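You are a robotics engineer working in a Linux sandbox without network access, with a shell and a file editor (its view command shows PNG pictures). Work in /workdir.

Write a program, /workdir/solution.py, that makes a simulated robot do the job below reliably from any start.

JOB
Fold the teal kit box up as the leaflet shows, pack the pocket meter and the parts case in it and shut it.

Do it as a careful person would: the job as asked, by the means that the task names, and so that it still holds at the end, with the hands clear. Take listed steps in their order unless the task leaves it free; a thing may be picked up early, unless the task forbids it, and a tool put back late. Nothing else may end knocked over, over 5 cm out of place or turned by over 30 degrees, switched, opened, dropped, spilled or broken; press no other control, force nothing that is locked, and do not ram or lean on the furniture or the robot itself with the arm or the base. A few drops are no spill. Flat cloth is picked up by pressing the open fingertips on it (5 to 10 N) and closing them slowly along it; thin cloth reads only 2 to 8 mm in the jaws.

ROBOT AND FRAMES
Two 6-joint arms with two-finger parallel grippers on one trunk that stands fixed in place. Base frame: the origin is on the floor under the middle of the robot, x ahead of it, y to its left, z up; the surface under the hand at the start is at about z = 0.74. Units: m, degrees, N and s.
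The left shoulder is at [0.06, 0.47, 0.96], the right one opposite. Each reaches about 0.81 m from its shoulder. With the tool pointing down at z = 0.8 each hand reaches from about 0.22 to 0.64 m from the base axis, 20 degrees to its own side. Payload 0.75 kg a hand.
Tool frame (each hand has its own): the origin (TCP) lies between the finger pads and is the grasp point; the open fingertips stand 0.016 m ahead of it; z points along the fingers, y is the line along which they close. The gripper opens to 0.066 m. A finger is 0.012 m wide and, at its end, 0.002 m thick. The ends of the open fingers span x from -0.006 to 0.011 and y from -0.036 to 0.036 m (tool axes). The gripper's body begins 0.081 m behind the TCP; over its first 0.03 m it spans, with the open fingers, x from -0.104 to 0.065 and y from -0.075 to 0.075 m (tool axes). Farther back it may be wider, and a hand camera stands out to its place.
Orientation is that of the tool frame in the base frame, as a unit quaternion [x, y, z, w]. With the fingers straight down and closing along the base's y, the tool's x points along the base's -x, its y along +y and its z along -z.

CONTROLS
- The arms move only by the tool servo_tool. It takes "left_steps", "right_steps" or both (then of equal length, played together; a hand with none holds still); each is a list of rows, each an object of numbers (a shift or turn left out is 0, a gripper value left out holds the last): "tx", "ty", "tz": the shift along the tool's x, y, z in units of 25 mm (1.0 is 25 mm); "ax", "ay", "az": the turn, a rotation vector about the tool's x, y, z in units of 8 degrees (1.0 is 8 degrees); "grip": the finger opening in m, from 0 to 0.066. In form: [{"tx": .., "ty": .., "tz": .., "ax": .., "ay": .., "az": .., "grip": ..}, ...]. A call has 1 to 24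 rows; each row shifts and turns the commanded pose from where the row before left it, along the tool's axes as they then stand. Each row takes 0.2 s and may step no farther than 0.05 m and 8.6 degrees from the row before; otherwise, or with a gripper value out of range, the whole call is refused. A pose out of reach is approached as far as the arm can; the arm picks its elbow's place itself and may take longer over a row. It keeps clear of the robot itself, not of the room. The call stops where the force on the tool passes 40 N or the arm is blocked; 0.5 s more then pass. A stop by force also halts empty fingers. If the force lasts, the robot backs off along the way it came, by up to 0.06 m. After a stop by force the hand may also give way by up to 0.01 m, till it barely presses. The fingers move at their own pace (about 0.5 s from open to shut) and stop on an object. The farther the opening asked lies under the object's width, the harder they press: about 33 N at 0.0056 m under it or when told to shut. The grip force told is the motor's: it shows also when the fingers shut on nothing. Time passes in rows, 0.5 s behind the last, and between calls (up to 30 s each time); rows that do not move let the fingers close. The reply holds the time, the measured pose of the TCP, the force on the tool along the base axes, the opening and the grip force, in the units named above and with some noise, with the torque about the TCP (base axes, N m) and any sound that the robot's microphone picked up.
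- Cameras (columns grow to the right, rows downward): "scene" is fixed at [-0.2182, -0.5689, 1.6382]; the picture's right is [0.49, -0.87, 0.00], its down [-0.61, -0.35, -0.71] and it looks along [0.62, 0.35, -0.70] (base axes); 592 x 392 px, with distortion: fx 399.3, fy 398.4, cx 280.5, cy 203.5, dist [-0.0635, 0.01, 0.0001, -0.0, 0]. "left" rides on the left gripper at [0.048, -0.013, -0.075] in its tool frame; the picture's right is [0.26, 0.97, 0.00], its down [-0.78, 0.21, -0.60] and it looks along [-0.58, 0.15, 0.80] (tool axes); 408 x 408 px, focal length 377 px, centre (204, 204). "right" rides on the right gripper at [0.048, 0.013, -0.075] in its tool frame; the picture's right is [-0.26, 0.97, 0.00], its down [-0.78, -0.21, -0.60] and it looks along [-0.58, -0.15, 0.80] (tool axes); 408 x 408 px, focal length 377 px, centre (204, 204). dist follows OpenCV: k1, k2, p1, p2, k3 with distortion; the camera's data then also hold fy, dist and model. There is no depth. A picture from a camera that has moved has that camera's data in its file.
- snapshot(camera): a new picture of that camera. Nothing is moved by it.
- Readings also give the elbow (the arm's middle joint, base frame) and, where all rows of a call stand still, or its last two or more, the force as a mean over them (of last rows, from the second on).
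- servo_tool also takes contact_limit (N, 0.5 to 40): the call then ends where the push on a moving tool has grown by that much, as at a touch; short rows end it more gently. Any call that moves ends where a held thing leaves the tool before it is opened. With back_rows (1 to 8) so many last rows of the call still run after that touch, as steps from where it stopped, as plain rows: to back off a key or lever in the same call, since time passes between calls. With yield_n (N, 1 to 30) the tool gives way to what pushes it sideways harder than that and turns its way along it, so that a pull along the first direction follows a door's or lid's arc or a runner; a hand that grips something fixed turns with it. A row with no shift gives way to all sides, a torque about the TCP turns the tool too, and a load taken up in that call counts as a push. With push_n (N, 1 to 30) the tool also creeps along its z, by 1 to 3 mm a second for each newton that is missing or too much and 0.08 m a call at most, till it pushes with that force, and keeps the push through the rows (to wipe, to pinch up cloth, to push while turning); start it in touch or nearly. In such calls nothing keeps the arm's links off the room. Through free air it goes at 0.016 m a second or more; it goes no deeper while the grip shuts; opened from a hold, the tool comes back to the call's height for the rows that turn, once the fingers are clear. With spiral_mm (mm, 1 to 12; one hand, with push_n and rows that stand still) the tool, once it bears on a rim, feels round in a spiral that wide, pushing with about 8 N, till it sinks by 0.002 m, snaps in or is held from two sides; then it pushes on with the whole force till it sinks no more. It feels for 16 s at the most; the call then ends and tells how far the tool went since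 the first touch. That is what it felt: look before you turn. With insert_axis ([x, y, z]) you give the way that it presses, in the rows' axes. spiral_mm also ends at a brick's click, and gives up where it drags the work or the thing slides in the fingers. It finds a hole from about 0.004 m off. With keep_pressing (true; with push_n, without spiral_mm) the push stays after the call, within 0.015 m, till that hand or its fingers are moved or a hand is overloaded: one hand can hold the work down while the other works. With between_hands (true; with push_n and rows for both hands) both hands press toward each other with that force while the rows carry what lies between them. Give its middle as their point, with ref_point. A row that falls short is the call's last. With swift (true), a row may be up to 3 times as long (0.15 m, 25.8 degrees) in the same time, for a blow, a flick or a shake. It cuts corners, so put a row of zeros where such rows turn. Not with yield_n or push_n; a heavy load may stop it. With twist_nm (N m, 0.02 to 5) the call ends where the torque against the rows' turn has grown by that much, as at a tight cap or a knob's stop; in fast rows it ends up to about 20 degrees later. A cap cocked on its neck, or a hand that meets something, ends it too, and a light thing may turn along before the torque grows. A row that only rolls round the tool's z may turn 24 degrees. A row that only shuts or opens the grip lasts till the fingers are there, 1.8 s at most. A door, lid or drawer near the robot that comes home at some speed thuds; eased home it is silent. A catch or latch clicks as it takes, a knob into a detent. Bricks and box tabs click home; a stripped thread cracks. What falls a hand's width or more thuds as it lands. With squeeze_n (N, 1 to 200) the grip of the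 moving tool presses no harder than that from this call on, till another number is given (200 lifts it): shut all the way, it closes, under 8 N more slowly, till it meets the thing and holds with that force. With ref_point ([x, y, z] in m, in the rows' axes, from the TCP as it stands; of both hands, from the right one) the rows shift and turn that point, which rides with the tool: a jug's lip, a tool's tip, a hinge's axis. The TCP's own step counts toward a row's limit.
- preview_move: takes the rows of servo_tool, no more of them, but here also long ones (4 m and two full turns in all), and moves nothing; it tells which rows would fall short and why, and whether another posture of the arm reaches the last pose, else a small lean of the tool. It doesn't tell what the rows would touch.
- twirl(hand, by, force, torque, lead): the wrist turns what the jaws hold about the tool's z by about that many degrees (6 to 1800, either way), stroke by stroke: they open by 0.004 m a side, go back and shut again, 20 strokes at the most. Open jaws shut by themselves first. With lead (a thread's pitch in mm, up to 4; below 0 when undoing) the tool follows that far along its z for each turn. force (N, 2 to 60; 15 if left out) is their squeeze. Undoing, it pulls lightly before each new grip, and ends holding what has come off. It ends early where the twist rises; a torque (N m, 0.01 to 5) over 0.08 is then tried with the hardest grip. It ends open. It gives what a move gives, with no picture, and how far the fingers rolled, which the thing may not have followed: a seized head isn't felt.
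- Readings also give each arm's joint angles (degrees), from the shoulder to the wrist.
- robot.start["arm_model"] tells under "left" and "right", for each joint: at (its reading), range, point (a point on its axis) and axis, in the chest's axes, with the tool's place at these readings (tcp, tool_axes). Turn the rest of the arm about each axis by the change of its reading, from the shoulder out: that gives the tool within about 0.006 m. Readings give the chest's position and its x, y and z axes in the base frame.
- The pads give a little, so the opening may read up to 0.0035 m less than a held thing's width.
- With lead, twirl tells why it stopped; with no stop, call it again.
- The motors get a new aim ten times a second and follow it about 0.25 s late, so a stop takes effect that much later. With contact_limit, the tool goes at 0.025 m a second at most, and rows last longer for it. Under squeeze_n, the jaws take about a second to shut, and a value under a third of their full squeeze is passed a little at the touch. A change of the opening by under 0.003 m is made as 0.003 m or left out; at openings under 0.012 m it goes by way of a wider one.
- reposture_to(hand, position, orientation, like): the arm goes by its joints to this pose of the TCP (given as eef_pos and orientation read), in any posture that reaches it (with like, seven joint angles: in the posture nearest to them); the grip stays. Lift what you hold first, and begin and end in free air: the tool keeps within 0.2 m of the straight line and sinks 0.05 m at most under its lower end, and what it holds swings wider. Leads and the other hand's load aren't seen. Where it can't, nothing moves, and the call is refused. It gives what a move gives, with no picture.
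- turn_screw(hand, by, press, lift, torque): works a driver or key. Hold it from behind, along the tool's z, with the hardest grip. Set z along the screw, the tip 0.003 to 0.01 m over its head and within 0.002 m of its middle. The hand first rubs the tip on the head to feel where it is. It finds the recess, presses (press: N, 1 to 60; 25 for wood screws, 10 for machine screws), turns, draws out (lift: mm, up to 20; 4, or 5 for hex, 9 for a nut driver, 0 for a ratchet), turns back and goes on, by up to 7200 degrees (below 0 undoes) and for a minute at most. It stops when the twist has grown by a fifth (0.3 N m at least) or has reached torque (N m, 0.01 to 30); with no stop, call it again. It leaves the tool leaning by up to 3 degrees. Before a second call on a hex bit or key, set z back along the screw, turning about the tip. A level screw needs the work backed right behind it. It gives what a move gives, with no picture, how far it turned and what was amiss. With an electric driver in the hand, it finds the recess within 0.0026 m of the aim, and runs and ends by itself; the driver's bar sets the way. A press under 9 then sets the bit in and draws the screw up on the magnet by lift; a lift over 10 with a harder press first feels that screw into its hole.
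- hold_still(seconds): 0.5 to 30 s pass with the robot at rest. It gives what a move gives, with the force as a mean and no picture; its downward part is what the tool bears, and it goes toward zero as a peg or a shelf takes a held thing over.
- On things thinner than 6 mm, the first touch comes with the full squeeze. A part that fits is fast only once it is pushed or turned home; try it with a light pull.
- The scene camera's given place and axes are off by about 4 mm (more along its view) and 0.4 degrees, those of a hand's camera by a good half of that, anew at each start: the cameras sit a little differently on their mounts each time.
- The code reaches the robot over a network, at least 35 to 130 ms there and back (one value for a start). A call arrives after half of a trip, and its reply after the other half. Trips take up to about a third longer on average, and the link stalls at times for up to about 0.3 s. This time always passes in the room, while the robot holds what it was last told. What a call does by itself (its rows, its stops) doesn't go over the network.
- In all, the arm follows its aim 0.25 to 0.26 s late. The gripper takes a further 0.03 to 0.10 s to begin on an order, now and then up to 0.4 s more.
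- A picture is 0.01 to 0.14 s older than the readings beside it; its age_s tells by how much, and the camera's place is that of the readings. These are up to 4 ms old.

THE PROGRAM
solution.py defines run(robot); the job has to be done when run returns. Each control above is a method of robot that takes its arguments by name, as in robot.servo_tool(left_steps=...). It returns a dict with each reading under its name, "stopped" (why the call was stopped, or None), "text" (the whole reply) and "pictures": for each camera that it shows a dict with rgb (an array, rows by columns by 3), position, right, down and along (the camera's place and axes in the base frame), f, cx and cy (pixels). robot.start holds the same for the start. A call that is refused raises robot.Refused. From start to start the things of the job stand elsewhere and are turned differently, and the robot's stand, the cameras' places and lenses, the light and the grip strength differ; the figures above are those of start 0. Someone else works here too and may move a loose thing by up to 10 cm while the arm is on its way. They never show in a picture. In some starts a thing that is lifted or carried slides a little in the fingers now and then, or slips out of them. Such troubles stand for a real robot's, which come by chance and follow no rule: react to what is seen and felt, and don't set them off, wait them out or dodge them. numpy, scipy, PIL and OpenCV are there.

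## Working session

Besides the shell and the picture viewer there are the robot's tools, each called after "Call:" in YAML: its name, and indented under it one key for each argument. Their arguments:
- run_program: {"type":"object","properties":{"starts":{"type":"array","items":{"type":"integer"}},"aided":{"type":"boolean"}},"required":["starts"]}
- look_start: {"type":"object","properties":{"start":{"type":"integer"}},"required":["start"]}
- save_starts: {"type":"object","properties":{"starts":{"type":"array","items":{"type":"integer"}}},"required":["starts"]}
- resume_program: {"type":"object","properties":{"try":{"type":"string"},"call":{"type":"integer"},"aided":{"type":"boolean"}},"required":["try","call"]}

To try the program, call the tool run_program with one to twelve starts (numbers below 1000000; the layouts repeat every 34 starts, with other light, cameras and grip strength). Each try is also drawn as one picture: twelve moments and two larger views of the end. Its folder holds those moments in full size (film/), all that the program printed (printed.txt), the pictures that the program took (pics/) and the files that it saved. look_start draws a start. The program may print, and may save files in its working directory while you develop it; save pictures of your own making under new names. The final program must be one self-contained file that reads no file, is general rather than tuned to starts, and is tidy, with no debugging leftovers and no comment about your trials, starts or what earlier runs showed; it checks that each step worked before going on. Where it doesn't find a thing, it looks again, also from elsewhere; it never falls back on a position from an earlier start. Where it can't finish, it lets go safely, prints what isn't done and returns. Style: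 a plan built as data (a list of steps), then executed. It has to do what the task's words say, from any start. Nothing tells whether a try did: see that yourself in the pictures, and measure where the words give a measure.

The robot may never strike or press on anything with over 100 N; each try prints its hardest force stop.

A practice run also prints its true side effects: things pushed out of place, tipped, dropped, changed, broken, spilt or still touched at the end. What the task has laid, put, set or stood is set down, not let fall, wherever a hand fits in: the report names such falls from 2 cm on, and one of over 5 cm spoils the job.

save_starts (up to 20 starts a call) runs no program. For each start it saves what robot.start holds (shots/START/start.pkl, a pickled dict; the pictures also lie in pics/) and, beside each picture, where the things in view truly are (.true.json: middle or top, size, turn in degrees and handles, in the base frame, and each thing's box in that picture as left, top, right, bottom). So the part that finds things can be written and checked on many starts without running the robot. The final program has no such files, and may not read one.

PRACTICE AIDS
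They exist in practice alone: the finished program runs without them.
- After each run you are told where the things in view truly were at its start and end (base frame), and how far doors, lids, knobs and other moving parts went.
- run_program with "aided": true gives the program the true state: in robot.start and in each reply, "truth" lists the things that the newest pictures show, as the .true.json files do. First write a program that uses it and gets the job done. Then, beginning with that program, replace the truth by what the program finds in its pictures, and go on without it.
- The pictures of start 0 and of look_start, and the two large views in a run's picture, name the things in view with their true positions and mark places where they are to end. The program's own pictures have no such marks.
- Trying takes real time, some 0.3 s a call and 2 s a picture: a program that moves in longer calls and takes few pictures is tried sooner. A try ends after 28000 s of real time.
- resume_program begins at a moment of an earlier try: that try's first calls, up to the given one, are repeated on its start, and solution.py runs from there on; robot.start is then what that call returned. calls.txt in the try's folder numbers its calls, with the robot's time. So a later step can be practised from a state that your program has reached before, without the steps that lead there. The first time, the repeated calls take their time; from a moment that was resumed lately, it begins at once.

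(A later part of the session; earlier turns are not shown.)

```bash
cd /workdir; cat src/a_*.py src/b_*.py src/c_*.py
```

```text
"""Fold the teal kit box, pack the pocket meter and the parts case in it and shut it.

The hand cameras are calibrated on the flat blank.  A hinged model of the card is fitted to their
pictures before and after every step, and each step of PLAN is repeated until its goal is seen.
Lengths are in metres in the base frame and in millimetres in the box frame; angles are in degrees.
"""
import re
from collections import namedtuple

import cv2
import numpy as np
from scipy.ndimage import map_coordinates
from scipy.spatial import cKDTree
from scipy.spatial.transform import Rotation

TABLE = 0.74
UP = np.array([0.0, 0.0, 1.0])
HANDS = ('left', 'right')
OTHER = {'left': 'right', 'right': 'left'}
SIDE = {'left': 1, 'right': -1}


class Trouble(Exception):
    """A step cannot go on as planned."""


# ---------------------------------------------------------------- geometry

def unit(v):
    v = np.asarray(v, float)
    return v / np.linalg.norm(v, axis=-1, keepdims=True)


def polar(angle):
    return np.array([np.cos(np.radians(angle)), np.sin(np.radians(angle))])


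def rot_x(angle):
    c, s = polar(angle)
    return np.array([[1, 0, 0], [0, c, -s], [0, s, c]])


def rot_y(angle):
    c, s = polar(angle)
    return np.array([[c, 0, s], [0, 1, 0], [-s, 0, c]])


def rot_z(angle):
    c, s = polar(angle)
    return np.array([[c, -s, 0], [s, c, 0], [0, 0, 1]])


def turn(vector):
    """Rotation matrix of a rotation vector."""
    return cv2.Rodrigues(np.radians(np.asarray(vector, float)))[0]


def turn_of(matrix):
    """Rotation vector of a rotation matrix."""
    return np.degrees(Rotation.from_matrix(matrix).as_rotvec())


def tool(heading, tilt):
    """Orientation of a tool that points down, tilted toward the heading, its jaws closing across it."""
    return rot_z(heading) @ rot_y(-tilt) @ np.diag([-1.0, 1.0, -1.0])


def aim(along, closing):
    """Orientation of a tool whose fingers point along one vector and close along another."""
    z = unit(along)
    y = unit(closing - z * np.dot(closing, z))
    return np.array([np.cross(y, z), y, z]).T


def solve(residuals, start, mean, sigma, scale, rounds=2):
    """Robust Gauss-Newton fit with a Gaussian prior; parameters whose sigma is 0 stay as they are."""
    x = np.array(start, float)
    free = np.flatnonzero(sigma)
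    for _ in range(rounds):
        r = residuals(x)
        jacobian = np.zeros((len(r), len(free)))
        for column, i in enumerate(free):
            moved = x.copy()
            moved[i] += 1e-3 * sigma[i]
            jacobian[:, column] = (residuals(moved) - r) / 1e-3
        offset, step = (x - mean)[free] / sigma[free], np.zeros(len(free))
        for _ in range(4):
            weighted = jacobian.T / (scale ** 2 + (r + jacobian @ step) ** 2) / 2
            step = -np.linalg.solve(weighted @ jacobian + np.eye(len(free)), weighted @ r + offset)
        x[free] += step * sigma[free]
    return x


# ---------------------------------------------------------------- the card
# Box frame: origin under the middle of the base, Y toward the front wall, X away from the robot.

Panel = namedtuple('Panel', 'parent crease outward outline')
HALF_CARD = 1.5
FAR, NEAR = 1, -1
FRONT, BACK = 1, -1


def side_name(side):
    return 'far side' if side == FAR else 'near side'


def ear_name(side, end):
    return ('far ' if side == FAR else 'near ') + ('front ear' if end == FRONT else 'back ear')


def wing_name(side):
    return 'far wing' if side == FAR else 'near wing'


def cut_panels():
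    """The panels of the flat blank, each after the one that it hangs on."""
    def strip(parent, y0, half0, y1, half1):
        outline = [(-half0, y0), (half0, y0), (half1, y1), (-half1, y1)]
        return Panel(parent, (0, y0), (0, np.sign(y1 - y0)), np.array(outline, float))

    panels = {'base': strip(None, -86.5, 86.5, 86.5, 86.5),
              'front wall': strip('base', 86.5, 88, 135.7, 88),
              'wall top': strip('front wall', 135.7, 84.5, 142.4, 84.5),
              'inner wall': strip('wall top', 142.4, 84, 189.1, 81),
              'back wall': strip('base', -86.5, 86.5, -135.6, 86.5),
              'lid': strip('back wall', -135.6, 82, -298.7, 82),
              'flap': strip('lid', -298.7, 77, -339.1, 65.3)}
    wall = np.array([(86.5, -83.3), (135.4, -83.3), (135.4, 83.3), (86.5, 83.3)])
    wing = np.array([(82, -141.5), (91, -143), (101, -150.7), (106, -157), (122.9, -187), (122.9, -275.7), (82, -292)])
    tab = np.array([(32, 189.1), (65, 189.1), (65, 192.2), (32, 192.2)])
    for side in (FAR, NEAR):
        panels[side_name(side)] = Panel('base', (side * 86.5, 0), (side, 0), wall * (side, 1))
        panels[wing_name(side)] = Panel('lid', (side * 82, 0), (side, 0), wing * (side, 1))
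        panels[f'tab {side}'] = Panel('inner wall', (0, 189.1), (0, 1), tab * (side, 1))
        for end, tip in ((FRONT, 142.8), (BACK, 139.7)):
            ear = np.array([(89.5, 83.3), (133.7, 83.3), (133.7, tip - 18.8), (123.5, tip), (89.5, tip)])
            panels[ear_name(side, end)] = Panel(side_name(side), (0, end * 83.3), (0, end), ear * (side, end))
    return panels


PANELS = cut_panels()
NAMES = list(PANELS)
SLOTS = [np.array([(30, 77.4), (66, 77.4), (66, 82), (30, 82)]) * (side, 1) for side in (FAR, NEAR)]


def sides_of(outline):
    """Starts, ends and outward normals of the sides of a convex outline."""
    ends = np.roll(outline, -1, axis=0)
    normals = unit(ends - outline)[:, ::-1] * (1, -1)
    return outline, ends, normals * np.sign(((outline - outline.mean(0)) * normals).sum(1))[:, None]


SIDES = [sides_of(panel.outline) for panel in PANELS.values()]


def depth_in(index, points):
    """How far flat points lie inside a panel; negative outside it."""
    starts, _, normals = SIDES[index]
    return ((starts * normals).sum(1) - points @ normals.T).min(1)


def on_blank(points):
    return np.max([depth_in(i, points) for i in range(len(NAMES))], axis=0) >= 0


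def sample_edges(spacing=5):
    """Points along all panel outlines: their panel, place, outward normal and whether the card is cut there."""
    outlines = [(i, sides, 1) for i, sides in enumerate(SIDES)] + [(0, sides_of(slot), -1) for slot in SLOTS]
    rows = []
    for index, sides, sign in outlines:
        for start, end, normal in zip(*sides):
            count = int(np.linalg.norm(end - start) / spacing)
            rows += [(index, *(start + (end - start) * (k + 0.5) / count), *(normal * sign), sign) for k in range(count)]
    rows = np.array(rows)
    points, normals = rows[:, 1:3], rows[:, 3:5]
    return rows[:, 0].astype(int), points, normals, ~on_blank(points + normals * 0.5) | (rows[:, 5] < 0)


def sample_faces(spacing=12):
    """Points well inside the panels: their panel and place."""
    grid = np.mgrid[-132:133:spacing, -336:190:spacing].reshape(2, -1).T.astype(float)
    inside = np.array([depth_in(i, grid) for i in range(len(NAMES))])
    keep = inside.max(0) > 4
    return inside.argmax(0)[keep], grid[keep]


EDGE_PANEL, EDGE_POINT, EDGE_NORMAL, EDGE_CUT = sample_edges()
FACE_PANEL, FACE_POINT = sample_faces()


class Card:
    """The blank's state: x, y and yaw of its base, then the angle of each panel's crease."""

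    def __init__(self, state):
        self.state = np.array(state, float)
        self.centre, self.yaw = np.array([*self.state[:2], TABLE]), self.state[2]
        self.axes = rot_z(self.yaw)
        self.x, self.y = self.axes[:, 0], self.axes[:, 1]
        turns, shifts = [self.axes], [self.at(0, 0, HALF_CARD)]
        for name in NAMES[1:]:
            parent, crease, outward, _ = PANELS[name]
            crease, k = np.array([*crease, 0]) / 1000, NAMES.index(parent)
            turns.append(turns[k] @ turn(np.array([outward[1], -outward[0], 0]) * self[name]))
            shifts.append(shifts[k] + (turns[k] - turns[-1]) @ crease)
        self.turns, self.shifts = np.array(turns), np.array(shifts)

    def __getitem__(self, name):
        return self.state[3 + NAMES.index(name)]

    def bent(self, angles):
        """The same card with some creases at other angles."""
        state = self.state.copy()
        for name, angle in angles.items():
            state[3 + NAMES.index(name)] = angle
        return Card(state)

    def placed(self, pose):
        """The same card at another x, y and yaw."""
        return Card(np.r_[pose, self.state[3:]])

    def at(self, x, y, z=0.0):
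        """Base-frame place of a point of the box frame."""
        return self.centre + self.axes @ np.array([x, y, z]) / 1000

    def vectors(self, panels, flat):
        return np.einsum('nij,nj->ni', self.turns[panels, :, :2], flat)

    def points(self, panels, flat, lift=0.0):
        """Base-frame places of points of the flat blank, lifted off their panel's middle plane."""
        return self.shifts[panels] + (self.vectors(panels, flat) + self.turns[panels, :, 2] * np.reshape(lift, (-1, 1))) / 1000

    def behind(self, eye, points, own):
        """How far beyond each point the ray from the eye first meets another panel (negative: before it)."""
        rays = points - eye
        first = np.full(len(points), np.inf)
        for i, (axes, shift) in enumerate(zip(self.turns, self.shifts)):
            origin, way = (eye - shift) @ axes, rays @ axes
            reach = -origin[2] / np.where(abs(way[:, 2]) < 1e-9, 1e-9, way[:, 2])
            hit = (reach > 0) & (own != i) & (depth_in(i, (origin[:2] + way[:, :2] * reach[:, None]) * 1000) > 0)
            first = np.where(hit, np.minimum(first, reach), first)
        return (first - 1) * np.linalg.norm(rays, axis=1)

    def facing(self, eye, panels, flat):
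        """Cosine between each point's panel normal and its way to the eye."""
        return (unit(eye - self.points(panels, flat)) * self.turns[panels, :, 2]).sum(1)

    def visible_edges(self, eye):
        """Edge samples where the eye sees a teal face end, and that face's lift."""
        facing = self.facing(eye, EDGE_PANEL, EDGE_POINT)
        lift = HALF_CARD * np.sign(facing)
        inner = self.points(EDGE_PANEL, EDGE_POINT - EDGE_NORMAL * 2, lift)
        outer = self.points(EDGE_PANEL, EDGE_POINT + EDGE_NORMAL * 2.5)
        ends_seen = EDGE_CUT & ((unit(eye - outer) * self.vectors(EDGE_PANEL, EDGE_NORMAL)).sum(1) > 0.35)
        beyond = self.behind(eye, outer, EDGE_PANEL)
        clear = (abs(facing) > 0.12) & (self.behind(eye, inner, EDGE_PANEL) > 0)
        seen = np.flatnonzero(clear & (np.isinf(beyond) | (ends_seen & (beyond > 0.008))))
        return seen, lift[seen]

    def visible_faces(self, eye):
        """Places of the face samples that the eye sees, and their panels."""
        points = self.points(FACE_PANEL, FACE_POINT, HALF_CARD * np.sign(self.facing(eye, FACE_PANEL, FACE_POINT)))
        seen = self.behind(eye, points, FACE_PANEL) > 0
        return points[seen], FACE_PANEL[seen]


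# ---------------------------------------------------------------- the arms

TIP = np.array([0.003, 0.0, 0.016])         # middle of the fingers' ends in the tool frame
UPPER_ARM, FOREARM, WRIST, ELBOW_SET = 0.30594, 0.3, 0.2, 11.31
Chain = namedtuple('Chain', 'tcp axes joint_axes joint_points')


def shoulder(hand):
    return np.array([0.06, 0.47 * SIDE[hand], 0.96])


def forward(hand, q):
    """Tool pose and joint axes at the six joint angles."""
    waist = rot_z(q[0])
    elbow = shoulder(hand) + waist @ rot_y(q[1]) @ np.array([0.06, 0, 0.3])
    forearm = waist @ rot_y(q[1] + q[2] - 90)
    wrist = elbow + forearm[:, 0] * FOREARM
    pitched = forearm @ rot_x(q[3]) @ rot_y(q[4])
    rolled = pitched @ rot_x(q[5])
    return Chain(wrist + WRIST * pitched[:, 0], rolled[:, ::-1] * (-1, 1, 1),
                 np.array([UP, waist[:, 1], waist[:, 1], forearm[:, 0], pitched[:, 1], pitched[:, 0]]),
                 np.array([shoulder(hand), shoulder(hand), elbow, wrist, wrist, wrist]))


def inverse(hand, tcp, axes):
    """Joint angles for a tool pose, or None out of reach."""
    wrist = tcp - WRIST * axes[:, 2] - shoulder(hand)
    cosine = (wrist @ wrist - UPPER_ARM ** 2 - FOREARM ** 2) / (2 * UPPER_ARM * FOREARM)
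    if abs(cosine) > 1:
        return None
    bend = np.arccos(cosine)
    lean = np.arctan2(np.hypot(*wrist[:2]), wrist[2]) - np.arctan2(FOREARM * np.sin(bend), UPPER_ARM + FOREARM * cosine)
    waist, lean, bend = np.degrees([np.arctan2(wrist[1], wrist[0]), lean, bend])
    forearm = rot_z(waist) @ rot_y(lean + bend - 90)
    z = forearm.T @ axes[:, 2]
    twist, pitch = np.degrees([np.arctan2(z[1], -z[2]), np.arccos(np.clip(z[0], -1, 1))])
    y = (forearm @ rot_x(twist) @ rot_y(pitch)).T @ axes[:, 1]
    return np.array([waist, lean - ELBOW_SET, bend + ELBOW_SET, twist, pitch, np.degrees(np.arctan2(y[2], y[1]))])


def gravity(hand, q):
    """Torque of the arm's own weight about each joint, in kg m."""
    tcp, axes, joint_axes, points = forward(hand, q)
    masses = [(0.54, points[2], 2), (1.0, (points[2] + points[3]) / 2, 3),
              (1.0, 0.6 * points[3] + 0.4 * tcp - 0.006 * axes[:, 0], 6)]
    torque = np.zeros(6)
    for mass, centre, joints in masses:
        torque[:joints] += mass * (np.cross(centre - points[:joints], -UP) * joint_axes[:joints]).sum(1)
    return torque


def hull(hand, q, width):
    """Spheres (x, y, z, radius) that cover the fingers, the gripper with its cameras and the forearm."""
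    tcp, axes, _, points = forward(hand, q)
    balls = []
    for s in (-1, 1):
        balls += [(0.003, s * (width / 2 + 0.001), 0.012, 0.004), (0.003, s * (width / 2 + 0.002), 0.002, 0.007)]
        for z, half, thick in ((-0.012, 0.006, 0.005), (-0.028, 0.009, 0.007), (-0.045, 0.012, 0.009), (-0.06, 0.016, 0.011)):
            balls += [(0.004 + k * half, s * (width / 2 + thick), z, thick + 0.002) for k in (-1, 1)]
    balls += [(x, y, -0.097, 0.02) for x in (-0.016, 0.016) for y in (-0.057, -0.028, 0, 0.028, 0.057)]
    balls += [(0.048, -0.013 * SIDE[hand], -0.08, 0.018), (-0.05, 0, -0.118, 0.02)]
    balls += [(-0.083, y, -0.108, 0.028) for y in (-0.008, 0.008)] + [(0, 0, z, 0.033) for z in (-0.13, -0.165, -0.2)]
    balls = np.array(balls)
    balls[:, :3] = tcp + balls[:, :3] @ axes.T
    return np.r_[balls, [[*(points[3] + (points[2] - points[3]) * t), 0.035] for t in (0.15, 0.3, 0.5, 0.7, 1)]]


def gap(balls, others):
    return (np.linalg.norm(balls[:, None, :3] - others[None, :, :3], axis=2) - balls[:, None, 3] - others[None, :, 3]).min()


def gap_to_stand(balls):
    """Distance from the plate that the arms stand on."""
    return (np.hypot(np.maximum(balls[:, 0] - 0.18, 0), np.maximum(balls[:, 2] - 0.835, 0)) - balls[:, 3]).min()


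def read_joints(reply, hand):
    axes = Rotation.from_quat(reply[hand + '_orientation']).as_matrix()
    return inverse(hand, np.array(reply[hand + '_eef_pos']), axes)
```

```bash
cd /workdir; cat src/d_*.py src/e_*.py
```

```text
# ---------------------------------------------------------------- pictures
# A hand's error: 6 joint offsets, a shift of the whole arm, and the shift and turn of its camera's mount.

ERROR_SIGMA = np.r_[0.8, 0.7, 0.7, 2.5, 1.5, 3.0, [0.002] * 3, [0.0004] * 3, [0.3] * 3]
MOUNT = slice(9, 12)
SLACK_SIGMA = np.r_[[0.0007] * 3, [0.2] * 3]        # what the error model leaves open in one posture
TEAL_CHROMA = 0.31
# Outlines (x, z in mm) of the finger beside the camera and of the one opposite.
FINGERS = {1: np.array([(-2.7, -8), (-0.6, 15.0), (9.4, 14.6), (16.5, -5)]),
           -1: np.array([(-6.2, -8), (-1.2, 15.8), (8.7, 15.9), (15.3, -5)])}
Camera = namedtuple('Camera', 'eye axes')
Matches = namedtuple('Matches', 'samples lift pixels normals')


def true_tool(hand, q, error):
    """Where the fingers' ends really are at these readings, and the tool's axes."""
    chain = forward(hand, q + error[:6])
    return chain.tcp + error[6:9] + chain.axes @ TIP, chain.axes


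def camera_of(data):
    axes = Rotation.from_matrix(np.array([data['right'], data['down'], data['along']]).T).as_matrix()
    return Camera(np.array(data['position'], float), axes)


def sample(image, pixels, outside=np.nan, order=1):
    return map_coordinates(image, [pixels[..., 1], pixels[..., 0]], order=order, cval=outside, output=float)


def steepest_fall(image, pixels, normals, reach):
    """The place along each normal where the image falls most, and by how much."""
    steps = np.arange(-reach - 1, reach + 1.1, 0.5)
    profile = sample(image, pixels[:, None] + normals[:, None] * steps[:, None])
    fall, steps = np.nan_to_num(profile[:, :-4] - profile[:, 4:]), steps[2:-2]
    best = np.clip((fall * (1 - 0.4 * (steps / reach) ** 2)).argmax(1), 1, len(steps) - 2)
    before, peak, after = (fall[np.arange(len(best)), best + k] for k in (-1, 0, 1))
    offset = steps[best] + 0.25 * np.clip((before - after) / np.minimum(before - 2 * peak + after, -1e-6), -2, 2)
    return pixels + normals * offset[:, None], peak


def chroma(rgb):
    """Green against red, and blue against green."""
    red, green, blue = np.moveaxis(rgb, -1, 0)
    return (green - red) / (green + red + 10), (blue - green) / (blue + green + 10)


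class Picture:
    """A white-balanced picture as maps of the job's colours, with its camera."""

    def __init__(self, data, hand=None, q=None):
        self.hand, self.q = hand, q
        self.focal = np.array([data['f'], data.get('fy', data['f'])])
        self.middle = np.array([data['cx'], data['cy']]) - 0.5
        self.distortion = data.get('dist', (0, 0))[:2]
        self.camera = camera_of(data)
        rgb = cv2.GaussianBlur(data['rgb'].astype(np.float32), (0, 0), 0.6) + 0.5
        if hand:
            chain = forward(hand, q)
            self.mount = Camera((self.camera.eye - chain.tcp) @ chain.axes - TIP, chain.axes.T @ self.camera.axes)
            grey = rgb[110:135, -30:] if hand == 'right' else rgb[110:135, :30]         # the black finger
            dark = 1.7 * np.median(grey)
        else:
            grey, dark = rgb, 0.45 * np.median(rgb)
        white = np.median(grey / grey[..., 1:2], axis=(0, 1))
        neutral = (np.hypot(*chroma(rgb / white)) < 0.12) & (rgb.mean(2) > dark) & (rgb.max(2) < 250)
        if neutral.sum() > 8000:
            white = np.median(rgb[neutral] / rgb[neutral][:, 1:2], axis=0)
        self.rgb = rgb / white
        self.light = self.rgb.max(2) / dark
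        self.green, self.blue = chroma(self.rgb)
        self.teal = self.green / TEAL_CHROMA
        is_teal = np.clip(2.5 * self.teal - 0.75, 0, 1) * (abs(self.blue - 0.02) < 0.1)
        shade = 0.56 * np.median(self.light[is_teal > 0.9]) if (is_teal > 0.9).sum() > 3000 else 1
        black = ((self.light < max(1, shade)) & (self.teal < 0.45)).astype(np.uint8)
        width = 15 if hand else 7           # narrower dark strips are cut edges and their shadows
        robot = black & cv2.dilate(cv2.erode(black, np.ones((width, width))), np.ones((3 * width, 3 * width)))
        self.clear = 1 - cv2.dilate(robot, np.ones((9, 9) if hand else (3, 3)))
        self.votes = (is_teal - 0.5) * self.clear

    def placed(self, error, slack=np.zeros(6)):
        """The hand's camera, given that hand's error."""
        tip, axes = true_tool(self.hand, self.q, error)
        axes = turn(slack[3:]) @ axes @ turn(error[12:])
        return Camera(tip + slack[:3] + axes @ (self.mount.eye + error[MOUNT]), axes @ self.mount.axes)

    def project(self, points, camera=None):
        eye, axes = camera or self.camera
        local = (points - eye) @ axes
        flat = local[..., :2] / np.maximum(local[..., 2:], 1e-3)
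        square = np.minimum((flat ** 2).sum(-1, keepdims=True), 2)
        return flat * (1 + self.distortion[0] * square + self.distortion[1] * square ** 2) * self.focal + self.middle

    def sights(self, spacing):
        """Lines of sight, in the camera's axes, through a grid of pixels, and their votes for teal."""
        pixels = np.mgrid[4:self.votes.shape[1]:spacing, 4:self.votes.shape[0]:spacing].reshape(2, -1).T
        return np.c_[(pixels - self.middle) / self.focal, np.ones(len(pixels))], self.votes[pixels[:, 1], pixels[:, 0]]

    def from_above(self, image, xs, ys, z):
        """A map of the picture laid out on a level plane, with rows along x and columns along y."""
        grid = np.stack([*np.meshgrid(xs, ys, indexing='ij'), np.full((len(xs), len(ys)), z)], -1)
        return sample(image, self.project(grid), 0)

    def normals(self, points, outward, along, camera):
        """Pixels of edge points and the edge's outward normals in the picture."""
        pixels = self.project(points, camera)
        tangent = unit(self.project(points + along * 0.001, camera) - pixels + 1e-9)
        normal = self.project(points + outward * 0.001, camera) - pixels
        return pixels, unit(normal - tangent * (normal * tangent).sum(1)[:, None] + 1e-9)

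    def edges(self, card, camera, reach):
        """The card's edges in view: their matches within reach, and which of them were found."""
        samples, lift = card.visible_edges(camera.eye)
        panels, outward = EDGE_PANEL[samples], EDGE_NORMAL[samples]
        pixels, normals = self.normals(card.points(panels, EDGE_POINT[samples], lift), card.vectors(panels, outward),
                                       card.vectors(panels, outward[:, ::-1] * (1, -1)), camera)
        shown = sample(self.clear, pixels, 0, 0) > 0
        pixels, fall = steepest_fall(self.teal, pixels[shown], normals[shown], reach)
        found = (fall > 0.22) & (sample(self.clear, pixels, 0, 0) > 0)
        return Matches(samples[shown], lift[shown], pixels, normals[shown]), found

    def misfit(self, card, camera, matches):
        points = card.points(EDGE_PANEL[matches.samples], EDGE_POINT[matches.samples], matches.lift)
        return ((self.project(points, camera) - matches.pixels) * matches.normals).sum(1)

    def mount_shift(self, width):
        """The shift of the camera on its mount, from where the picture shows the open fingers."""
        points, outward, along = [], [], []
        for side, outline in FINGERS.items():
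            for start, end in zip(outline, outline[1:]):
                way = unit(end - start)
                for x, z in np.linspace(start + way, end - way, 12) / 1000:
                    points.append((x, -side * SIDE[self.hand] * width / 2, z))
                    along.append((way[0], 0, way[1]))
                    outward.append((-way[1], 0, way[0]))
        points, shift = np.array(points) - TIP, np.zeros(3)
        darkness = -np.clip(self.light, 0, 1.6)

        def camera(moved):
            return Camera(self.mount.eye + moved, self.mount.axes)

        for reach in (32, 20, 10, 5, 3):
            pixels, normals = self.normals(points, np.array(outward), np.array(along), camera(shift))
            pixels, fall = steepest_fall(darkness, pixels, normals, reach)
            shift = solve(lambda s: ((self.project(points, camera(s)) - pixels) * normals).sum(1)[fall > 0.2],
                          shift, np.zeros(3), np.full(3, 0.003), reach / 4)
        return shift


# ---------------------------------------------------------------- finding things

Item = namedtuple('Item', 'half_size radius colour')
ITEMS = {'pocket meter': Item(np.array([0.026, 0.049]), 0.005, lambda p: (p.blue < -0.25) & (abs(p.green) < 0.17)),
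         'parts case': Item(np.array([0.0255, 0.0465]), 0.002, lambda p: (p.blue > 0.14) & (p.green < -0.07))}
ITEM_HEIGHT = 0.017
Sighting = namedtuple('Sighting', 'card found shown')       # edge samples found and shown, for each panel


def only(matches, chosen):
    return Matches(*(field[chosen] for field in matches))


def hanging_on(names):
    """Which panels move when these creases bend."""
    moved = set(names)
    for name, panel in PANELS.items():
        if panel.parent in moved:
            moved.add(name)
    return np.array([name in moved for name in NAMES])


def silhouette(card, eye):
    """Points that must look teal from the eye and points just around them that must not, with their signs."""
    faces = card.visible_faces(eye)[0][::3]
    samples, lift = card.visible_edges(eye)
    ring = card.points(EDGE_PANEL[samples], EDGE_POINT[samples] + EDGE_NORMAL[samples] * 12, lift)[::2]
    ring = ring[np.isinf(card.behind(eye, ring, -1))]
    return np.r_[faces, ring], np.r_[np.ones(len(faces)), -np.ones(len(ring))]


def search_card(card, pictures, span, yaw_span, step):
    """The card moved to where its silhouette fits the pictures best, and the share of points that agree."""
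    shifts = np.mgrid[-span:span + 1e-6:step, -span:span + 1e-6:step, 0:1].reshape(3, -1).T
    yaws = np.arange(-yaw_span, yaw_span + 1e-6, step * 300)
    scores, count = np.zeros((len(yaws), len(shifts))), 0
    for picture in pictures:
        points, signs = silhouette(card, picture.camera.eye)
        count += len(signs)
        for i, yaw in enumerate(yaws):
            moved = (points - card.centre) @ rot_z(yaw).T + card.centre + shifts[:, None]
            scores[i] += sample(picture.votes, picture.project(moved), 0, 0) @ signs
    i, k = np.unravel_index(scores.argmax(), scores.shape)
    return card.placed(card.state[:3] + (*shifts[k, :2], yaws[i])), 2 * scores[i, k] / max(count, 1)


def register(picture, card):
    """Matches of the card's edges in a picture whose camera may be some degrees off, or None."""
    eye, axes = picture.camera
    sights, votes = picture.sights(14)
    origin = (eye - card.at(0, 0, 3)) @ card.axes * 1000

    def covered(swivel):
        rays = sights @ (card.axes.T @ axes @ turn(swivel)).T
        return votes @ on_blank(origin[:2] - rays[:, :2] * origin[2] / np.minimum(rays[:, 2:], -0.01))

    shift = np.r_[0, 0, 0, max(np.mgrid[-9:9.1:1.5, -9:9.1:1.5, -9:9.1:3].reshape(3, -1).T, key=covered)]

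    def camera(x):
        return Camera(eye + x[:3], axes @ turn(x[3:]))

    for reach in (16, 12, 8, 5, 3, 2):
        matches, found = picture.edges(card, camera(shift), reach)
        matches = only(matches, found)
        shift = solve(lambda x: picture.misfit(card, camera(x), matches), shift, np.zeros(6),
                      np.r_[[0.02] * 3, [6] * 3], reach / 4)
    return matches if found.sum() > max(50, 0.6 * len(found)) else None


def calibrate(views, card, mounts):
    """Both hands' errors and the card's place from (picture, matches) pairs, and each picture's misfit (up to 1 is good)."""
    size = len(ERROR_SIGMA)
    errors = np.zeros((2, size))
    errors[:, MOUNT] = [mounts[hand] for hand in HANDS]
    mean = np.r_[card.state[:3], errors.ravel(), np.zeros(6 * len(views))]
    sigma = np.r_[0.02, 0.02, 3, ERROR_SIGMA, ERROR_SIGMA, np.tile(SLACK_SIGMA, len(views))]

    def unpack(x):
        return card.placed(x[:3]), dict(zip(HANDS, x[3:3 + 2 * size].reshape(2, -1))), x[3 + 2 * size:].reshape(-1, 6)

    def misfits(x):
        placed, errors, slacks = unpack(x)
        return [picture.misfit(placed, picture.placed(errors[picture.hand], slack), matches)
                for (picture, matches), slack in zip(views, slacks)]

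    x = mean
    for scale in (20, 5, 1.5, 1):
        x = solve(lambda x: np.concatenate(misfits(x)), x, mean, sigma, scale, 1)
    placed, errors, slacks = unpack(x)
    return placed, errors, np.array([max(np.median(abs(misfit)) / 0.6, max(abs(slack / SLACK_SIGMA)) / 4)
                                     for misfit, slack in zip(misfits(x), slacks)])


def fit_card(picture, error, card, sigma, reaches, ignore=None):
    """The card's state fitted to the edges in a hand's picture; the picture's camera is refined with it."""
    size = len(card.state)
    x = mean = np.r_[card.state, np.zeros(6)]
    for reach in reaches:
        matches, found = picture.edges(Card(x[:size]), picture.placed(error, x[size:]), reach)
        if ignore is not None:
            kept = ~ignore[EDGE_PANEL[matches.samples]]
            matches, found = only(matches, kept), found[kept]
        good = only(matches, found)
        x = solve(lambda x: picture.misfit(Card(x[:size]), picture.placed(error, x[size:]), good),
                  x, mean, np.r_[sigma, SLACK_SIGMA], max(1, reach / 4), 1)
    card, picture.camera = Card(x[:size]), picture.placed(error, x[size:])
    found &= abs(picture.misfit(card, picture.camera, matches)) < 1.5
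    panels = EDGE_PANEL[matches.samples]
    return Sighting(card, *(np.bincount(chosen, minlength=len(NAMES)) for chosen in (panels[found], panels)))


def likeness(picture, card, ignore):
    """How well the card explains the picture: by the edges that are found and by the teal that it covers."""
    matches, found = picture.edges(card, picture.camera, 3)
    (eye, axes), (sights, votes) = picture.camera, picture.sights(11)
    covered = np.isfinite(card.behind(eye, eye + sights @ axes.T, -1))
    return (found - 0.4)[~ignore[EDGE_PANEL[matches.samples]]].sum() + 1.5 * votes @ covered


def track(picture, error, card, scans):
    """The card in a hand's picture.  Each scan lists alternative angles of some creases that may have moved."""
    moving = [{name for angles in scan for name in angles} for scan in scans]
    loose = set().union(*moving)
    creases = np.array([0 if name == 'base' or name.startswith('tab') else 8 if name in loose else 1.5 for name in NAMES])
    sigma = np.r_[0.01, 0.01, 3, creases]
    card = fit_card(picture, error, card, sigma * np.r_[1, 1, 1, np.zeros(len(NAMES))], (16, 10, 6), hanging_on(loose)).card
    for k, scan in enumerate(scans):
        later = hanging_on(set().union(*moving[k + 1:]))
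        card = max([card] + [card.bent(angles) for angles in scan], key=lambda c: likeness(picture, c, later))
    return fit_card(picture, error, card, sigma, (6, 4, 3, 2))


def item_blobs(picture, name):
    """Patches of an item's colour on the table, the most alike in size first: their poses and outlines."""
    xs, ys = np.arange(0.15, 0.75, 0.002), np.arange(-0.7, 0.7, 0.002)
    colour = (ITEMS[name].colour(picture) & (picture.light > 0.7)).astype(np.float32)
    mask = (picture.from_above(colour, xs, ys, TABLE + ITEM_HEIGHT) > 0.3).astype(np.uint8)
    blobs = []
    for contour in cv2.findContours(cv2.dilate(mask, np.ones((5, 5))), cv2.RETR_EXTERNAL, cv2.CHAIN_APPROX_NONE)[0]:
        corners = cv2.boxPoints(cv2.minAreaRect(contour))[:, ::-1] * 0.002 + (xs[0], ys[0])
        short, long = sorted(np.diff(corners[:3], axis=0), key=np.linalg.norm)
        size = np.linalg.norm([short, long], axis=1) - 0.008
        if size[1] > 0.03:
            pose = np.r_[corners.mean(0), np.degrees(np.arctan2(-long[0], long[1]))]
            blobs.append((abs(size - 2 * ITEMS[name].half_size).sum(), pose, corners))
    return [blob[1:] for blob in sorted(blobs, key=lambda blob: blob[0])]


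def item_points(name, pose, margin=0.0):
    """Points round an item's rounded corners, at its foot and at its top."""
    half, radius, _ = ITEMS[name]
    ways = polar(np.arange(11.25, 360, 22.5)).T
    outline = (np.sign(ways) * (half - radius) + ways * (radius + margin)) @ rot_z(pose[2])[:2, :2].T + pose[:2]
    return np.array([(*point, TABLE + z) for z in (0.004, ITEM_HEIGHT) for point in outline])


def item_pixels(picture, name):
    rows, columns = np.nonzero(cv2.medianBlur((ITEMS[name].colour(picture) & (picture.light > 0.7)).astype(np.uint8), 3))
    return np.c_[columns, rows]


def lies_at(picture, name, pose):
    """Whether the patches of an item's colour round a pose, which may be partly out of view, keep to its outline."""
    ways = polar(np.arange(0, 360, 10))
    spread = item_pixels(picture, name) @ ways
    inside, near = ((spread <= (picture.project(item_points(name, pose, margin)) @ ways).max(0)).all(1).sum()
                    for margin in (0.005, 0.03))
    return inside > max(300, 0.9 * near)


def fit_item(picture, name):
    """An item's x, y and yaw (of its short side) if the picture shows all of it, else None."""
    ways = polar(np.arange(0, 360, 10))
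    coloured = item_pixels(picture, name)
    for pose, corners in item_blobs(picture, name)[:3]:
        border = picture.project(np.c_[corners, np.full(4, TABLE + ITEM_HEIGHT)])
        starts, _, normals = sides_of(border)
        own = coloured[((starts * normals).sum(1) - coloured @ normals.T).min(1) > 0]
        if len(own) < 100:
            continue
        extent = (own @ ways).max(0) + 0.5

        def misfit(x):
            return (picture.project(item_points(name, x)) @ ways).max(0) - extent

        pose = solve(misfit, pose, pose, np.array([0.02, 0.02, 20]), 2, 4)
        if np.percentile(abs(misfit(pose)), 80) * np.linalg.norm(picture.camera.eye - (*pose[:2], TABLE)) / picture.focal[0] < 0.0035:
            return pose
    return None
```

```bash
cd /workdir; cat src/f_*.py src/g_*.py
```

```text
# ---------------------------------------------------------------- moving
# The joints are soft: each command leads its joint by the sag, the friction and the wanted force.

SAG = np.array([0, -1.5, -0.95, -9.6, -4.3, -46])           # degrees per kg m
STIFFNESS = np.array([2.0, 4.3, 4.3, 0.4, 0.65, 0.15])      # N m per degree
FRICTION = np.array([0.18, 0.53, 0.55, 0.17, 0.31, 0.24])   # degrees
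FRICTION_PER_LOAD = np.array([0, 0.5, 0, 0.3, 0, 0])
JOINT_STEP = np.array([3, 3, 4, 6, 5, 7])                   # degrees per row in free air
JOINT_LOW = np.array([-100, -70, 32, -160, 18, -168])
JOINT_HIGH = np.array([100, 68, 168, 160, 120, 168])
OPEN = 0.066
NO_FORCE = np.zeros(3)

# One row of a path: the fingers' ends, the tool's axes, the opening, a force and where in the tool it acts.
Way = namedtuple('Way', 'tip axes grip force at', defaults=(NO_FORCE, np.zeros(3)))


def between(start, end, step=0.02):
    """Ways along a straight line, the start left out."""
    swivel = turn_of(start.axes.T @ end.axes)
    count = int(max(1, np.ceil(np.linalg.norm(end.tip - start.tip) / step - 1e-6), np.ceil(np.linalg.norm(swivel) / 5 - 1e-6)))
    return [end._replace(tip=start.tip + (end.tip - start.tip) * t, axes=start.axes @ turn(swivel * t))
            for t in np.arange(1, count + 1) / count]


def through(ways, step=0.02):
    return [ways[0]] + [way for start, end in zip(ways, ways[1:]) for way in between(start, end, step)]


def shifted(way, shift, **changes):
    return way._replace(tip=way.tip + shift, **changes)


def either_way_round(ways):
    """The same path with the fingers as given and swapped."""
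    return [ways, [way._replace(axes=way.axes * (-1, -1, 1), at=way.at * (-1, -1, 1)) for way in ways]]


def on_corner(way):
    """The way that has the lowest corner of the fingers' ends where their middle was."""
    return shifted(way, way.axes[:, 0] * 0.005 * np.clip(way.axes[2, 0] * 8, -1, 1))


def gap_to_leaflet(balls):
    """Distance from the space behind the blank where the leaflet leans."""
    x, y, z, radius = balls.T
    return (np.maximum(0.535 + 0.33 * (z - TABLE) - x, abs(y) - 0.25) - radius).min()


def strain(qs):
    """A cost for postures that are stretched or have a straight or much rolled wrist."""
    return max(0, 55 - qs[:, 2].min()) / 2e3 + max(0, 35 - qs[:, 4].min()) / 2e3 + abs(qs[:, 5]).max() / 4e4


class Arm:
    """One arm's readings, calibration and last commands."""

    def __init__(self, hand, reply):
        self.hand, self.error = hand, np.zeros(len(ERROR_SIGMA))
        self.q, self.width = read_joints(reply, hand), reply[hand + '_gripper_width']
        self.goal, self.grip = self.q, OPEN
        self.commanded = forward(hand, self.q)[:2]      # the pose that the next row starts from
        self.relaxed = None                 # command without the lead for friction
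        self.bias = np.zeros((2, 6))        # further lead that was learnt for rising and falling joints
        self.hold, self.pressing = None, 0
        self.load = None                    # spheres in the tool frame that cover what is carried

    @property
    def tip(self):
        return true_tool(self.hand, self.q, self.error)[0]

    @property
    def way(self):
        return Way(*true_tool(self.hand, self.goal, self.error), self.grip)

    def hull(self, q=None, width=None):
        q = self.q if q is None else q
        balls = hull(self.hand, q + self.error[:6], self.width if width is None else width)
        if self.load is None:
            return balls
        tip, axes = true_tool(self.hand, q, self.error)
        return np.r_[balls, np.c_[tip + self.load[:, :3] @ axes.T, self.load[:, 3]]]

    def joints(self, way):
        q = inverse(self.hand, way.tip - way.axes @ TIP - self.error[6:9], way.axes)
        if q is None:
            raise Trouble(f'a place is out of the {self.hand} arm\'s reach')
        return q - self.error[:6]

    def commands(self, qs, ways):
        """Poses to command so that the joints pass through qs with the ways' forces; and who moved last."""
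        poses, reached, heading, travel = [], self.q, np.zeros(6), np.zeros(6)
        for q, way in zip(qs, ways):
            change = q - reached
            now = np.sign(change) * (abs(change) > 0.04) * (self.hold is None)
            travel = np.where(now * heading < 0, 0, travel) + abs(change * now)
            heading, reached = now, np.where(now != 0, q, reached)
            tcp, axes, joint_axes, points = forward(self.hand, q)
            sag = SAG * gravity(self.hand, q)
            load = sag + np.cross(joint_axes, tcp + axes @ (TIP + way.at) - points) @ way.force / STIFFNESS
            friction = heading * (FRICTION + FRICTION_PER_LOAD * np.maximum(abs(load), abs(sag)))
            bias = np.select([heading > 0, heading < 0], self.bias, self.bias.mean(0))
            poses.append(forward(self.hand, q + load + friction + bias)[:2])
        self.relaxed = forward(self.hand, q + load + self.bias.mean(0))[:2]
        return poses, heading * (travel > 0.5)


class Mover:
    """Both arms, with what they must keep clear of."""

    def __init__(self, robot):
        self.robot = robot
        self.arms = {hand: Arm(hand, robot.start) for hand in HANDS}
        self.card = Card(np.r_[0.42, 0.02, 0, np.zeros(len(NAMES))])
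        self.clicks, self.unsure = 0, set(HANDS)       # unsure: hands whose last command is only estimated

    def read(self, reply):
        for hand, arm in self.arms.items():
            arm.q, arm.width = read_joints(reply, hand), reply[hand + '_gripper_width']
        self.clicks += sum(line.count('click') for line in reply['text'].split('\n') if line.startswith('heard'))

    def wait(self, seconds):
        self.read(self.robot.hold_still(seconds=seconds))

    def resync(self, hand):
        """Give the arm a command that is known, where it stands."""
        arm = self.arms[hand]
        tcp, axes = forward(hand, arm.q + SAG * gravity(hand, arm.q))[:2]
        self.read(self.robot.reposture_to(hand=hand, position=tcp.tolist(),
                                          orientation=Rotation.from_matrix(axes).as_quat().tolist()))
        arm.commanded, arm.goal = (tcp, axes), arm.q

    def send(self, poses, grips, options):
        """Play commanded poses as rows, in as few calls as can be."""
        done, total = 0, len(next(iter(poses.values())))
        while done < total:
            rows, sources = {hand: [] for hand in poses}, []
            while done < total:
                moves = {hand: (poses[hand][done][0] - self.arms[hand].commanded[0],
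                                turn_of(self.arms[hand].commanded[1].T @ poses[hand][done][1])) for hand in poses}
                parts = int(np.ceil(max(max(np.linalg.norm(shift) / 0.048, np.linalg.norm(swivel) / 8.4, 1e-3)
                                        for shift, swivel in moves.values())))
                if sources and len(sources) + parts > 24:
                    break
                for hand, (shift, swivel) in moves.items():
                    for part in range(parts):
                        axes = self.arms[hand].commanded[1] @ turn(swivel * part / parts)
                        values = np.r_[shift @ axes / 0.025, swivel / 8] / parts
                        rows[hand].append(dict(zip(('tx', 'ty', 'tz', 'ax', 'ay', 'az'), values.tolist()),
                                               grip=float(np.clip(grips[hand][done], 0, OPEN))))
                    self.arms[hand].commanded = poses[hand][done]
                sources += [done] * parts
                done += 1
            reply = self.robot.servo_tool(**{hand + '_steps': steps for hand, steps in rows.items()}, **options)
            self.read(reply)
            if reply['stopped']:
                row = re.search(r'row (\d+)', reply['text'])
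                for hand in poses:
                    arm = self.arms[hand]
                    arm.commanded = forward(hand, arm.q + SAG * gravity(hand, arm.q))[:2]
                self.unsure.update(poses)
                if 'left the tool' not in reply['stopped'] or not row:
                    raise Trouble('the move was stopped: ' + reply['stopped'])
                done = min(sources[int(row.group(1)) - 1] + 1, total - 1)

    def play(self, paths, joints=None, learn=False, **options):
        """Move one or both hands along equally long paths."""
        joints = joints or {hand: [self.arms[hand].joints(way) for way in ways] for hand, ways in paths.items()}
        count = len(next(iter(paths.values())))
        poses, headings, grips = {}, {}, {}
        for hand, arm in self.arms.items():
            if hand in paths:
                poses[hand], headings[hand] = arm.commands(joints[hand], paths[hand])
                grips[hand] = [way.grip for way in paths[hand]]
                arm.goal, arm.grip = joints[hand][-1], grips[hand][-1]
            elif arm.relaxed is not None and not options:
                poses[hand], grips[hand], arm.relaxed = [arm.relaxed] * count, [arm.grip] * count, None
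        self.send(poses, grips, options)
        for hand, heading in headings.items() if learn else ():
            arm = self.arms[hand]
            arm.bias += 0.6 * np.clip(arm.goal - arm.q, -1, 1) * np.array([heading > 0, heading < 0])

    def run(self, hand, ways, share=0.0, **options):
        """Move one hand along ways; the hand that holds the card leans against a share of their force."""
        ways = either_way_round(ways)[int(ways[0].axes[:, 1] @ self.arms[hand].way.axes[:, 1] < 0)]
        paths, holder = {hand: ways}, self.arms[OTHER[hand]]
        if share and holder.hold:
            paths[holder.hand] = [holder.way._replace(force=-share * way.force * (1, 1, 0) - UP * holder.pressing) for way in ways]
        self.play(paths, **options)

    def move(self, hand, way, step=0.02, learn=False):
        self.run(hand, between(self.arms[hand].way, way, step), learn=learn)

    def clearance(self, hand, qs, widths, card=False):
        """Least distance from the other arm, the stand, the leaflet, the joints' limits and, if asked, the card."""
        arm, other = self.arms[hand], self.arms[OTHER[hand]].hull()
        points = self.card.points(EDGE_PANEL[::3], EDGE_POINT[::3])
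        raised = np.c_[points, np.full(len(points), 0.012)]
        least = np.inf
        for q, width in zip(qs, np.broadcast_to(widths, len(qs))):
            balls = arm.hull(q, width)
            least = min(least, gap(balls, other) - 0.008, gap_to_stand(balls) - 0.004, (gap_to_leaflet(balls) + 0.02) / 2,
                        np.minimum(q - JOINT_LOW, JOINT_HIGH - q).min() / 1000)
            if card:
                least = min(least, gap(balls, raised), (balls[:, 2] - balls[:, 3]).min() - TABLE - 0.025)
        return least

    def choose(self, hand, options, card=False, cost=strain, thin=2, jump=100, first=0.0):
        """The path with the most room; of roomy ones the cheapest, with a bonus for coming first."""
        scored = []
        for rank, ways in enumerate(options):
            try:
                qs = np.array([self.arms[hand].joints(way) for way in ways])
            except Trouble:
                continue
            if len(qs) == 1 or abs(np.diff(qs, axis=0)).max() < jump:
                checked = [*range(0, len(qs) - 1, max(1, thin)), -1]
                room = self.clearance(hand, qs[checked], [ways[k].grip for k in checked], card)
                scored.append((min(room, 0.015) - cost(qs) - first * rank, room, ways))
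        if not scored or max(room for _, room, _ in scored) < -0.02:
            raise Trouble(f'the {hand} hand has no room for a move')
        return max(scored, key=lambda entry: entry[0])[2]

    def route(self, hand, goal):
        """Joint angles through free air to a way, and their clearance beyond that of the two ends."""
        arm = self.arms[hand]
        ends = [arm.q, arm.joints(goal)]
        needed = min(0, self.clearance(hand, ends, [arm.width, goal.grip], True))
        best = -np.inf, None
        for back, aside, up in ((0, 0, 0), (0, 0, 4), (5, 0, 3), (0, 0, 10), (1, 6, 4), (6, 0, 9), (2, 12, 6), (1, 6, 16), (4, 20, 10)):
            detour = np.array([-back, aside * SIDE[hand], up]) / 100
            try:
                stops = [arm.joints(shifted(way, detour)) for way in (arm.way, goal) if up]
            except Trouble:
                continue
            stops = [ends[0], *stops, ends[1]]
            qs = [q for a, b in zip(stops, stops[1:])
                  for q in np.linspace(a, b, int(max(abs(b - a) / JOINT_STEP)) + 2)[1:]]
            room = self.clearance(hand, qs, goal.grip, True) - needed
            if room > best[0] + 0.002:
                best = room, qs
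            if room > -0.001:
                break
        return best

    def fly(self, hand, goal):
        """Go through free air; the other hand makes room if it holds nothing."""
        arm = self.arms[hand]
        self.release(hand)
        if hand in self.unsure:
            self.resync(hand)
            self.unsure.discard(hand)
        room, qs = self.route(hand, goal)
        if room < -0.004 and not self.arms[OTHER[hand]].hold and not np.array_equal(goal.tip, HOME[hand].tip):
            self.home(OTHER[hand])
            room, qs = self.route(hand, goal)
        if room < -0.025:
            raise Trouble(f'the {hand} hand has no free way')
        self.play({hand: [goal] * len(qs)}, {hand: qs}, learn=True)

    def home(self, hand):
        if np.linalg.norm(self.arms[hand].tip - HOME[hand].tip) > 0.02:
            self.fly(hand, HOME[hand])

    def rise(self, hand, height=0.07):
        way = self.arms[hand].way
        self.run(hand, between(way, shifted(way, UP * 0.01), 0.005) + between(shifted(way, UP * 0.01), shifted(way, UP * height)))

    def approach(self, hand, ways, offset):
        """Come to the start of a path from a point beside it, with the fingers the better way round for all of it."""
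        start = self.choose(hand, either_way_round(ways))[0]._replace(force=NO_FORCE)
        self.fly(hand, shifted(start, offset))
        self.move(hand, start, 0.012, learn=True)

    def press_on(self, hand, way, force):
        """Set the lowest corner of the fingers' ends on a point and bear down."""
        way = on_corner(way)
        self.fly(hand, shifted(way, UP * 0.07))
        self.move(hand, shifted(way, UP * 0.009), learn=True)
        self.move(hand, shifted(way, UP * -0.001, force=-UP * force), 0.005)

    def release(self, hand):
        arm = self.arms[hand]
        if arm.hold:
            arm.hold = None
            self.rise(hand, 0.08)

    def withdraw(self):
        """After a stop: let go of the card, set down what is carried and draw both hands up."""
        for hand, arm in sorted(self.arms.items(), key=lambda pair: pair[1].hold is not None):
            arm.goal, arm.hold, arm.relaxed = arm.q, None, None
            if arm.tip[2] > TABLE + 0.24:
                continue
            try:
                way = arm.way._replace(grip=min(OPEN, arm.width + 0.015))
                back = shifted(way, -way.axes[:, 2] * 0.03)
                self.run(hand, [way] * 3 + through([way, back, shifted(back, UP * max(0.02, TABLE + 0.11 - back.tip[2]))], 0.01))
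            except Trouble as trouble:
                print(f'the {hand} hand could not draw back: {trouble}')


HOME = {hand: Way(np.array([0.33, 0.33 * SIDE[hand], 0.92]), tool(-40 * SIDE[hand], 10), OPEN) for hand in HANDS}


# ---------------------------------------------------------------- looking

# A hand camera's view: the point of the box frame, the heading and slant of the line of sight, and its length.
View = namedtuple('View', 'hand target heading slant distance')
CALIBRATION_VIEWS = [View('left', (0, 90, 0), -90, 10, 0.32), View('left', (-50, 90, 0), -130, 35, 0.25),
                     View('left', (50, 80, 0), -30, 35, 0.25), View('left', (0, 110, 0), -90, 45, 0.26),
                     View('left', (0, 60, 0), 120, 15, 0.28), View('left', (40, 100, 0), -60, 15, 0.23),
                     View('right', (0, -150, 0), 90, 10, 0.34), View('right', (-50, -130, 0), 130, 35, 0.25),
                     View('right', (60, -130, 0), 30, 35, 0.25), View('right', (0, -120, 0), 90, 45, 0.28),
                     View('right', (0, -240, 0), -120, 15, 0.28), View('right', (40, -250, 0), 60, 20, 0.24)]


class Worker(Mover):
    """The arms together with what their cameras have seen."""

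    def __init__(self, robot):
        super().__init__(robot)
        self.items = {}                 # name: x, y and yaw
        self.calibrated = False
        self.seen = set()               # the looks taken since anything was last touched
        self.mounts = {hand: Picture(robot.start['pictures'][hand], hand, arm.q).mount for hand, arm in self.arms.items()}

    def snapshot(self, hand=None):
        """A picture of a hand's camera at rest, or of the scene camera."""
        data = self.robot.snapshot(camera=hand or 'scene')['pictures'][hand or 'scene']
        if hand is None:
            return Picture(data)
        eye, axes = camera_of(data)
        axes = axes @ self.mounts[hand].axes.T
        picture = Picture(data, hand, inverse(hand, eye - axes @ (self.mounts[hand].eye + TIP), axes))
        picture.camera = picture.placed(self.arms[hand].error)
        return picture

    def view(self, hand, target, heading, slant, distance, unlike=()):
        """A picture of a point along a line of sight, from the nearest posture or one unlike earlier ones."""
        arm, mount = self.arms[hand], self.mounts[hand]
        sight = rot_z(heading) @ rot_y(-slant) @ -UP
        in_tool = aim(mount.axes @ (0, -0.05, 1), np.array([0, 1.0, 0]))
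        options = []
        for spin in range(0, 360, 20):
            axes = aim(sight, rot_z(heading)[:, 1]) @ rot_z(spin) @ in_tool.T
            options.append([Way(target - sight * distance - axes @ mount.eye, axes, OPEN)])

        def cost(qs):
            if len(unlike):
                return -min(np.linalg.norm(qs[0] - q) for q in unlike) / 2e4
            return max(abs(qs[0] - arm.q) / JOINT_STEP) / 3e3 + strain(qs)

        self.fly(hand, self.choose(hand, options, True, cost)[0])
        return self.snapshot(hand)

    def card_view(self, view, unlike=()):
        target = self.card.at(*view.target)
        if not self.calibrated:
            target[0] = np.clip(target[0], 0.33, 0.5)
        return self.view(view.hand, target, self.card.yaw + view.heading, view.slant, view.distance, unlike)

    def find_card(self, pictures):
        card, _ = search_card(self.card, pictures, 0.24 if not self.calibrated else 0.13, 60 if not self.calibrated else 30, 0.016)
        self.card, share = search_card(card, pictures, 0.02, 6, 0.004)
        return share

    def survey(self):
        """Find the flat blank and calibrate both hands on it."""
        for hand in HANDS:
            self.home(hand)
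        pictures = [self.snapshot()]
        if self.find_card(pictures) < 0.6:
            for hand in HANDS:
                pictures.append(self.view(hand, np.array([0.42, 0.08 * SIDE[hand], TABLE]), -60 * SIDE[hand], 20, 0.42))
                self.home(hand)
            self.find_card(pictures)
        views, shifts = [], {hand: [] for hand in HANDS}
        for view in CALIBRATION_VIEWS:
            self.home(OTHER[view.hand])
            try:
                picture = self.card_view(view, [picture.q for picture, _ in views if picture.hand == view.hand])
            except Trouble:
                continue
            shifts[view.hand].append(picture.mount_shift(self.arms[view.hand].width))
            matches = register(picture, self.card)
            if matches:
                views.append((picture, matches))
        while all(sum(picture.hand == hand for picture, _ in views) >= 4 for hand in HANDS):
            card, errors, misfits = calibrate(views, self.card, {hand: np.median(shifts[hand], axis=0) for hand in HANDS})
            if misfits.max() < 1:
                if all(max(abs(error[:9] / ERROR_SIGMA[:9])) < 4.5 for error in errors.values()):
                    self.card, self.calibrated = card, True
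                    for hand, arm in self.arms.items():
                        arm.error = errors[hand]
                return
            del views[misfits.argmax()]

    def look(self, view, scans=()):
        """Update the card's state from a view; where it is not made out, search for it and look from elsewhere."""
        if not self.arms[OTHER[view.hand]].hold:
            self.home(OTHER[view.hand])
        for heading, slant, farther in ((0, 0, 0), (30, 5, 0.03), (-30, 5, 0.03), (0, -15, 0.06)):
            try:
                picture = self.card_view(view._replace(heading=view.heading + heading, slant=view.slant + slant,
                                                       distance=view.distance + farther))
            except Trouble:
                continue
            for search in (False, True):
                card = self.card
                if search:
                    card, _ = search_card(card, [picture, self.snapshot()], 0.12, 24, 0.01)
                    card, _ = search_card(card, [picture], 0.012, 3, 0.003)
                sighting = track(picture, self.arms[view.hand].error, card, scans)
                if sighting.found.sum() > max(45, 0.62 * sighting.shown.sum()):
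                    self.card = sighting.card
                    return
        raise Trouble('the box cannot be made out')

    def look_for(self, name):
        """Find an item: where it was last, where the scene camera shows its colour, then all over the bench."""
        def places():
            if name in self.items:
                yield self.items[name][:2]
            for pose, _ in item_blobs(self.snapshot(), name)[:2]:
                yield pose[:2]
            usual = 1 if name == 'pocket meter' else -1
            yield from (np.array([x, y * usual]) for y in (0.35, 0.12, 0.55, -0.12, -0.35) for x in (0.34, 0.52))

        for place in places():
            for distance in (0.3, 0.26):
                hand = 'left' if place[1] > 0 else 'right'
                try:
                    self.home(OTHER[hand])
                    reach = place - shoulder(hand)[:2]
                    picture = self.view(hand, np.r_[place, TABLE], np.degrees(np.arctan2(reach[1], reach[0])),
                                        np.interp(np.linalg.norm(reach), [0.35, 0.6], [5, 25]), distance)
                except Trouble:
                    break
                pose, blobs = fit_item(picture, name), item_blobs(picture, name)
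                if pose is not None:
                    self.items[name] = pose
                    return
                if not blobs:
                    break
                place = blobs[0][0][:2]
        raise Trouble(f'the {name} is nowhere to be seen')
```

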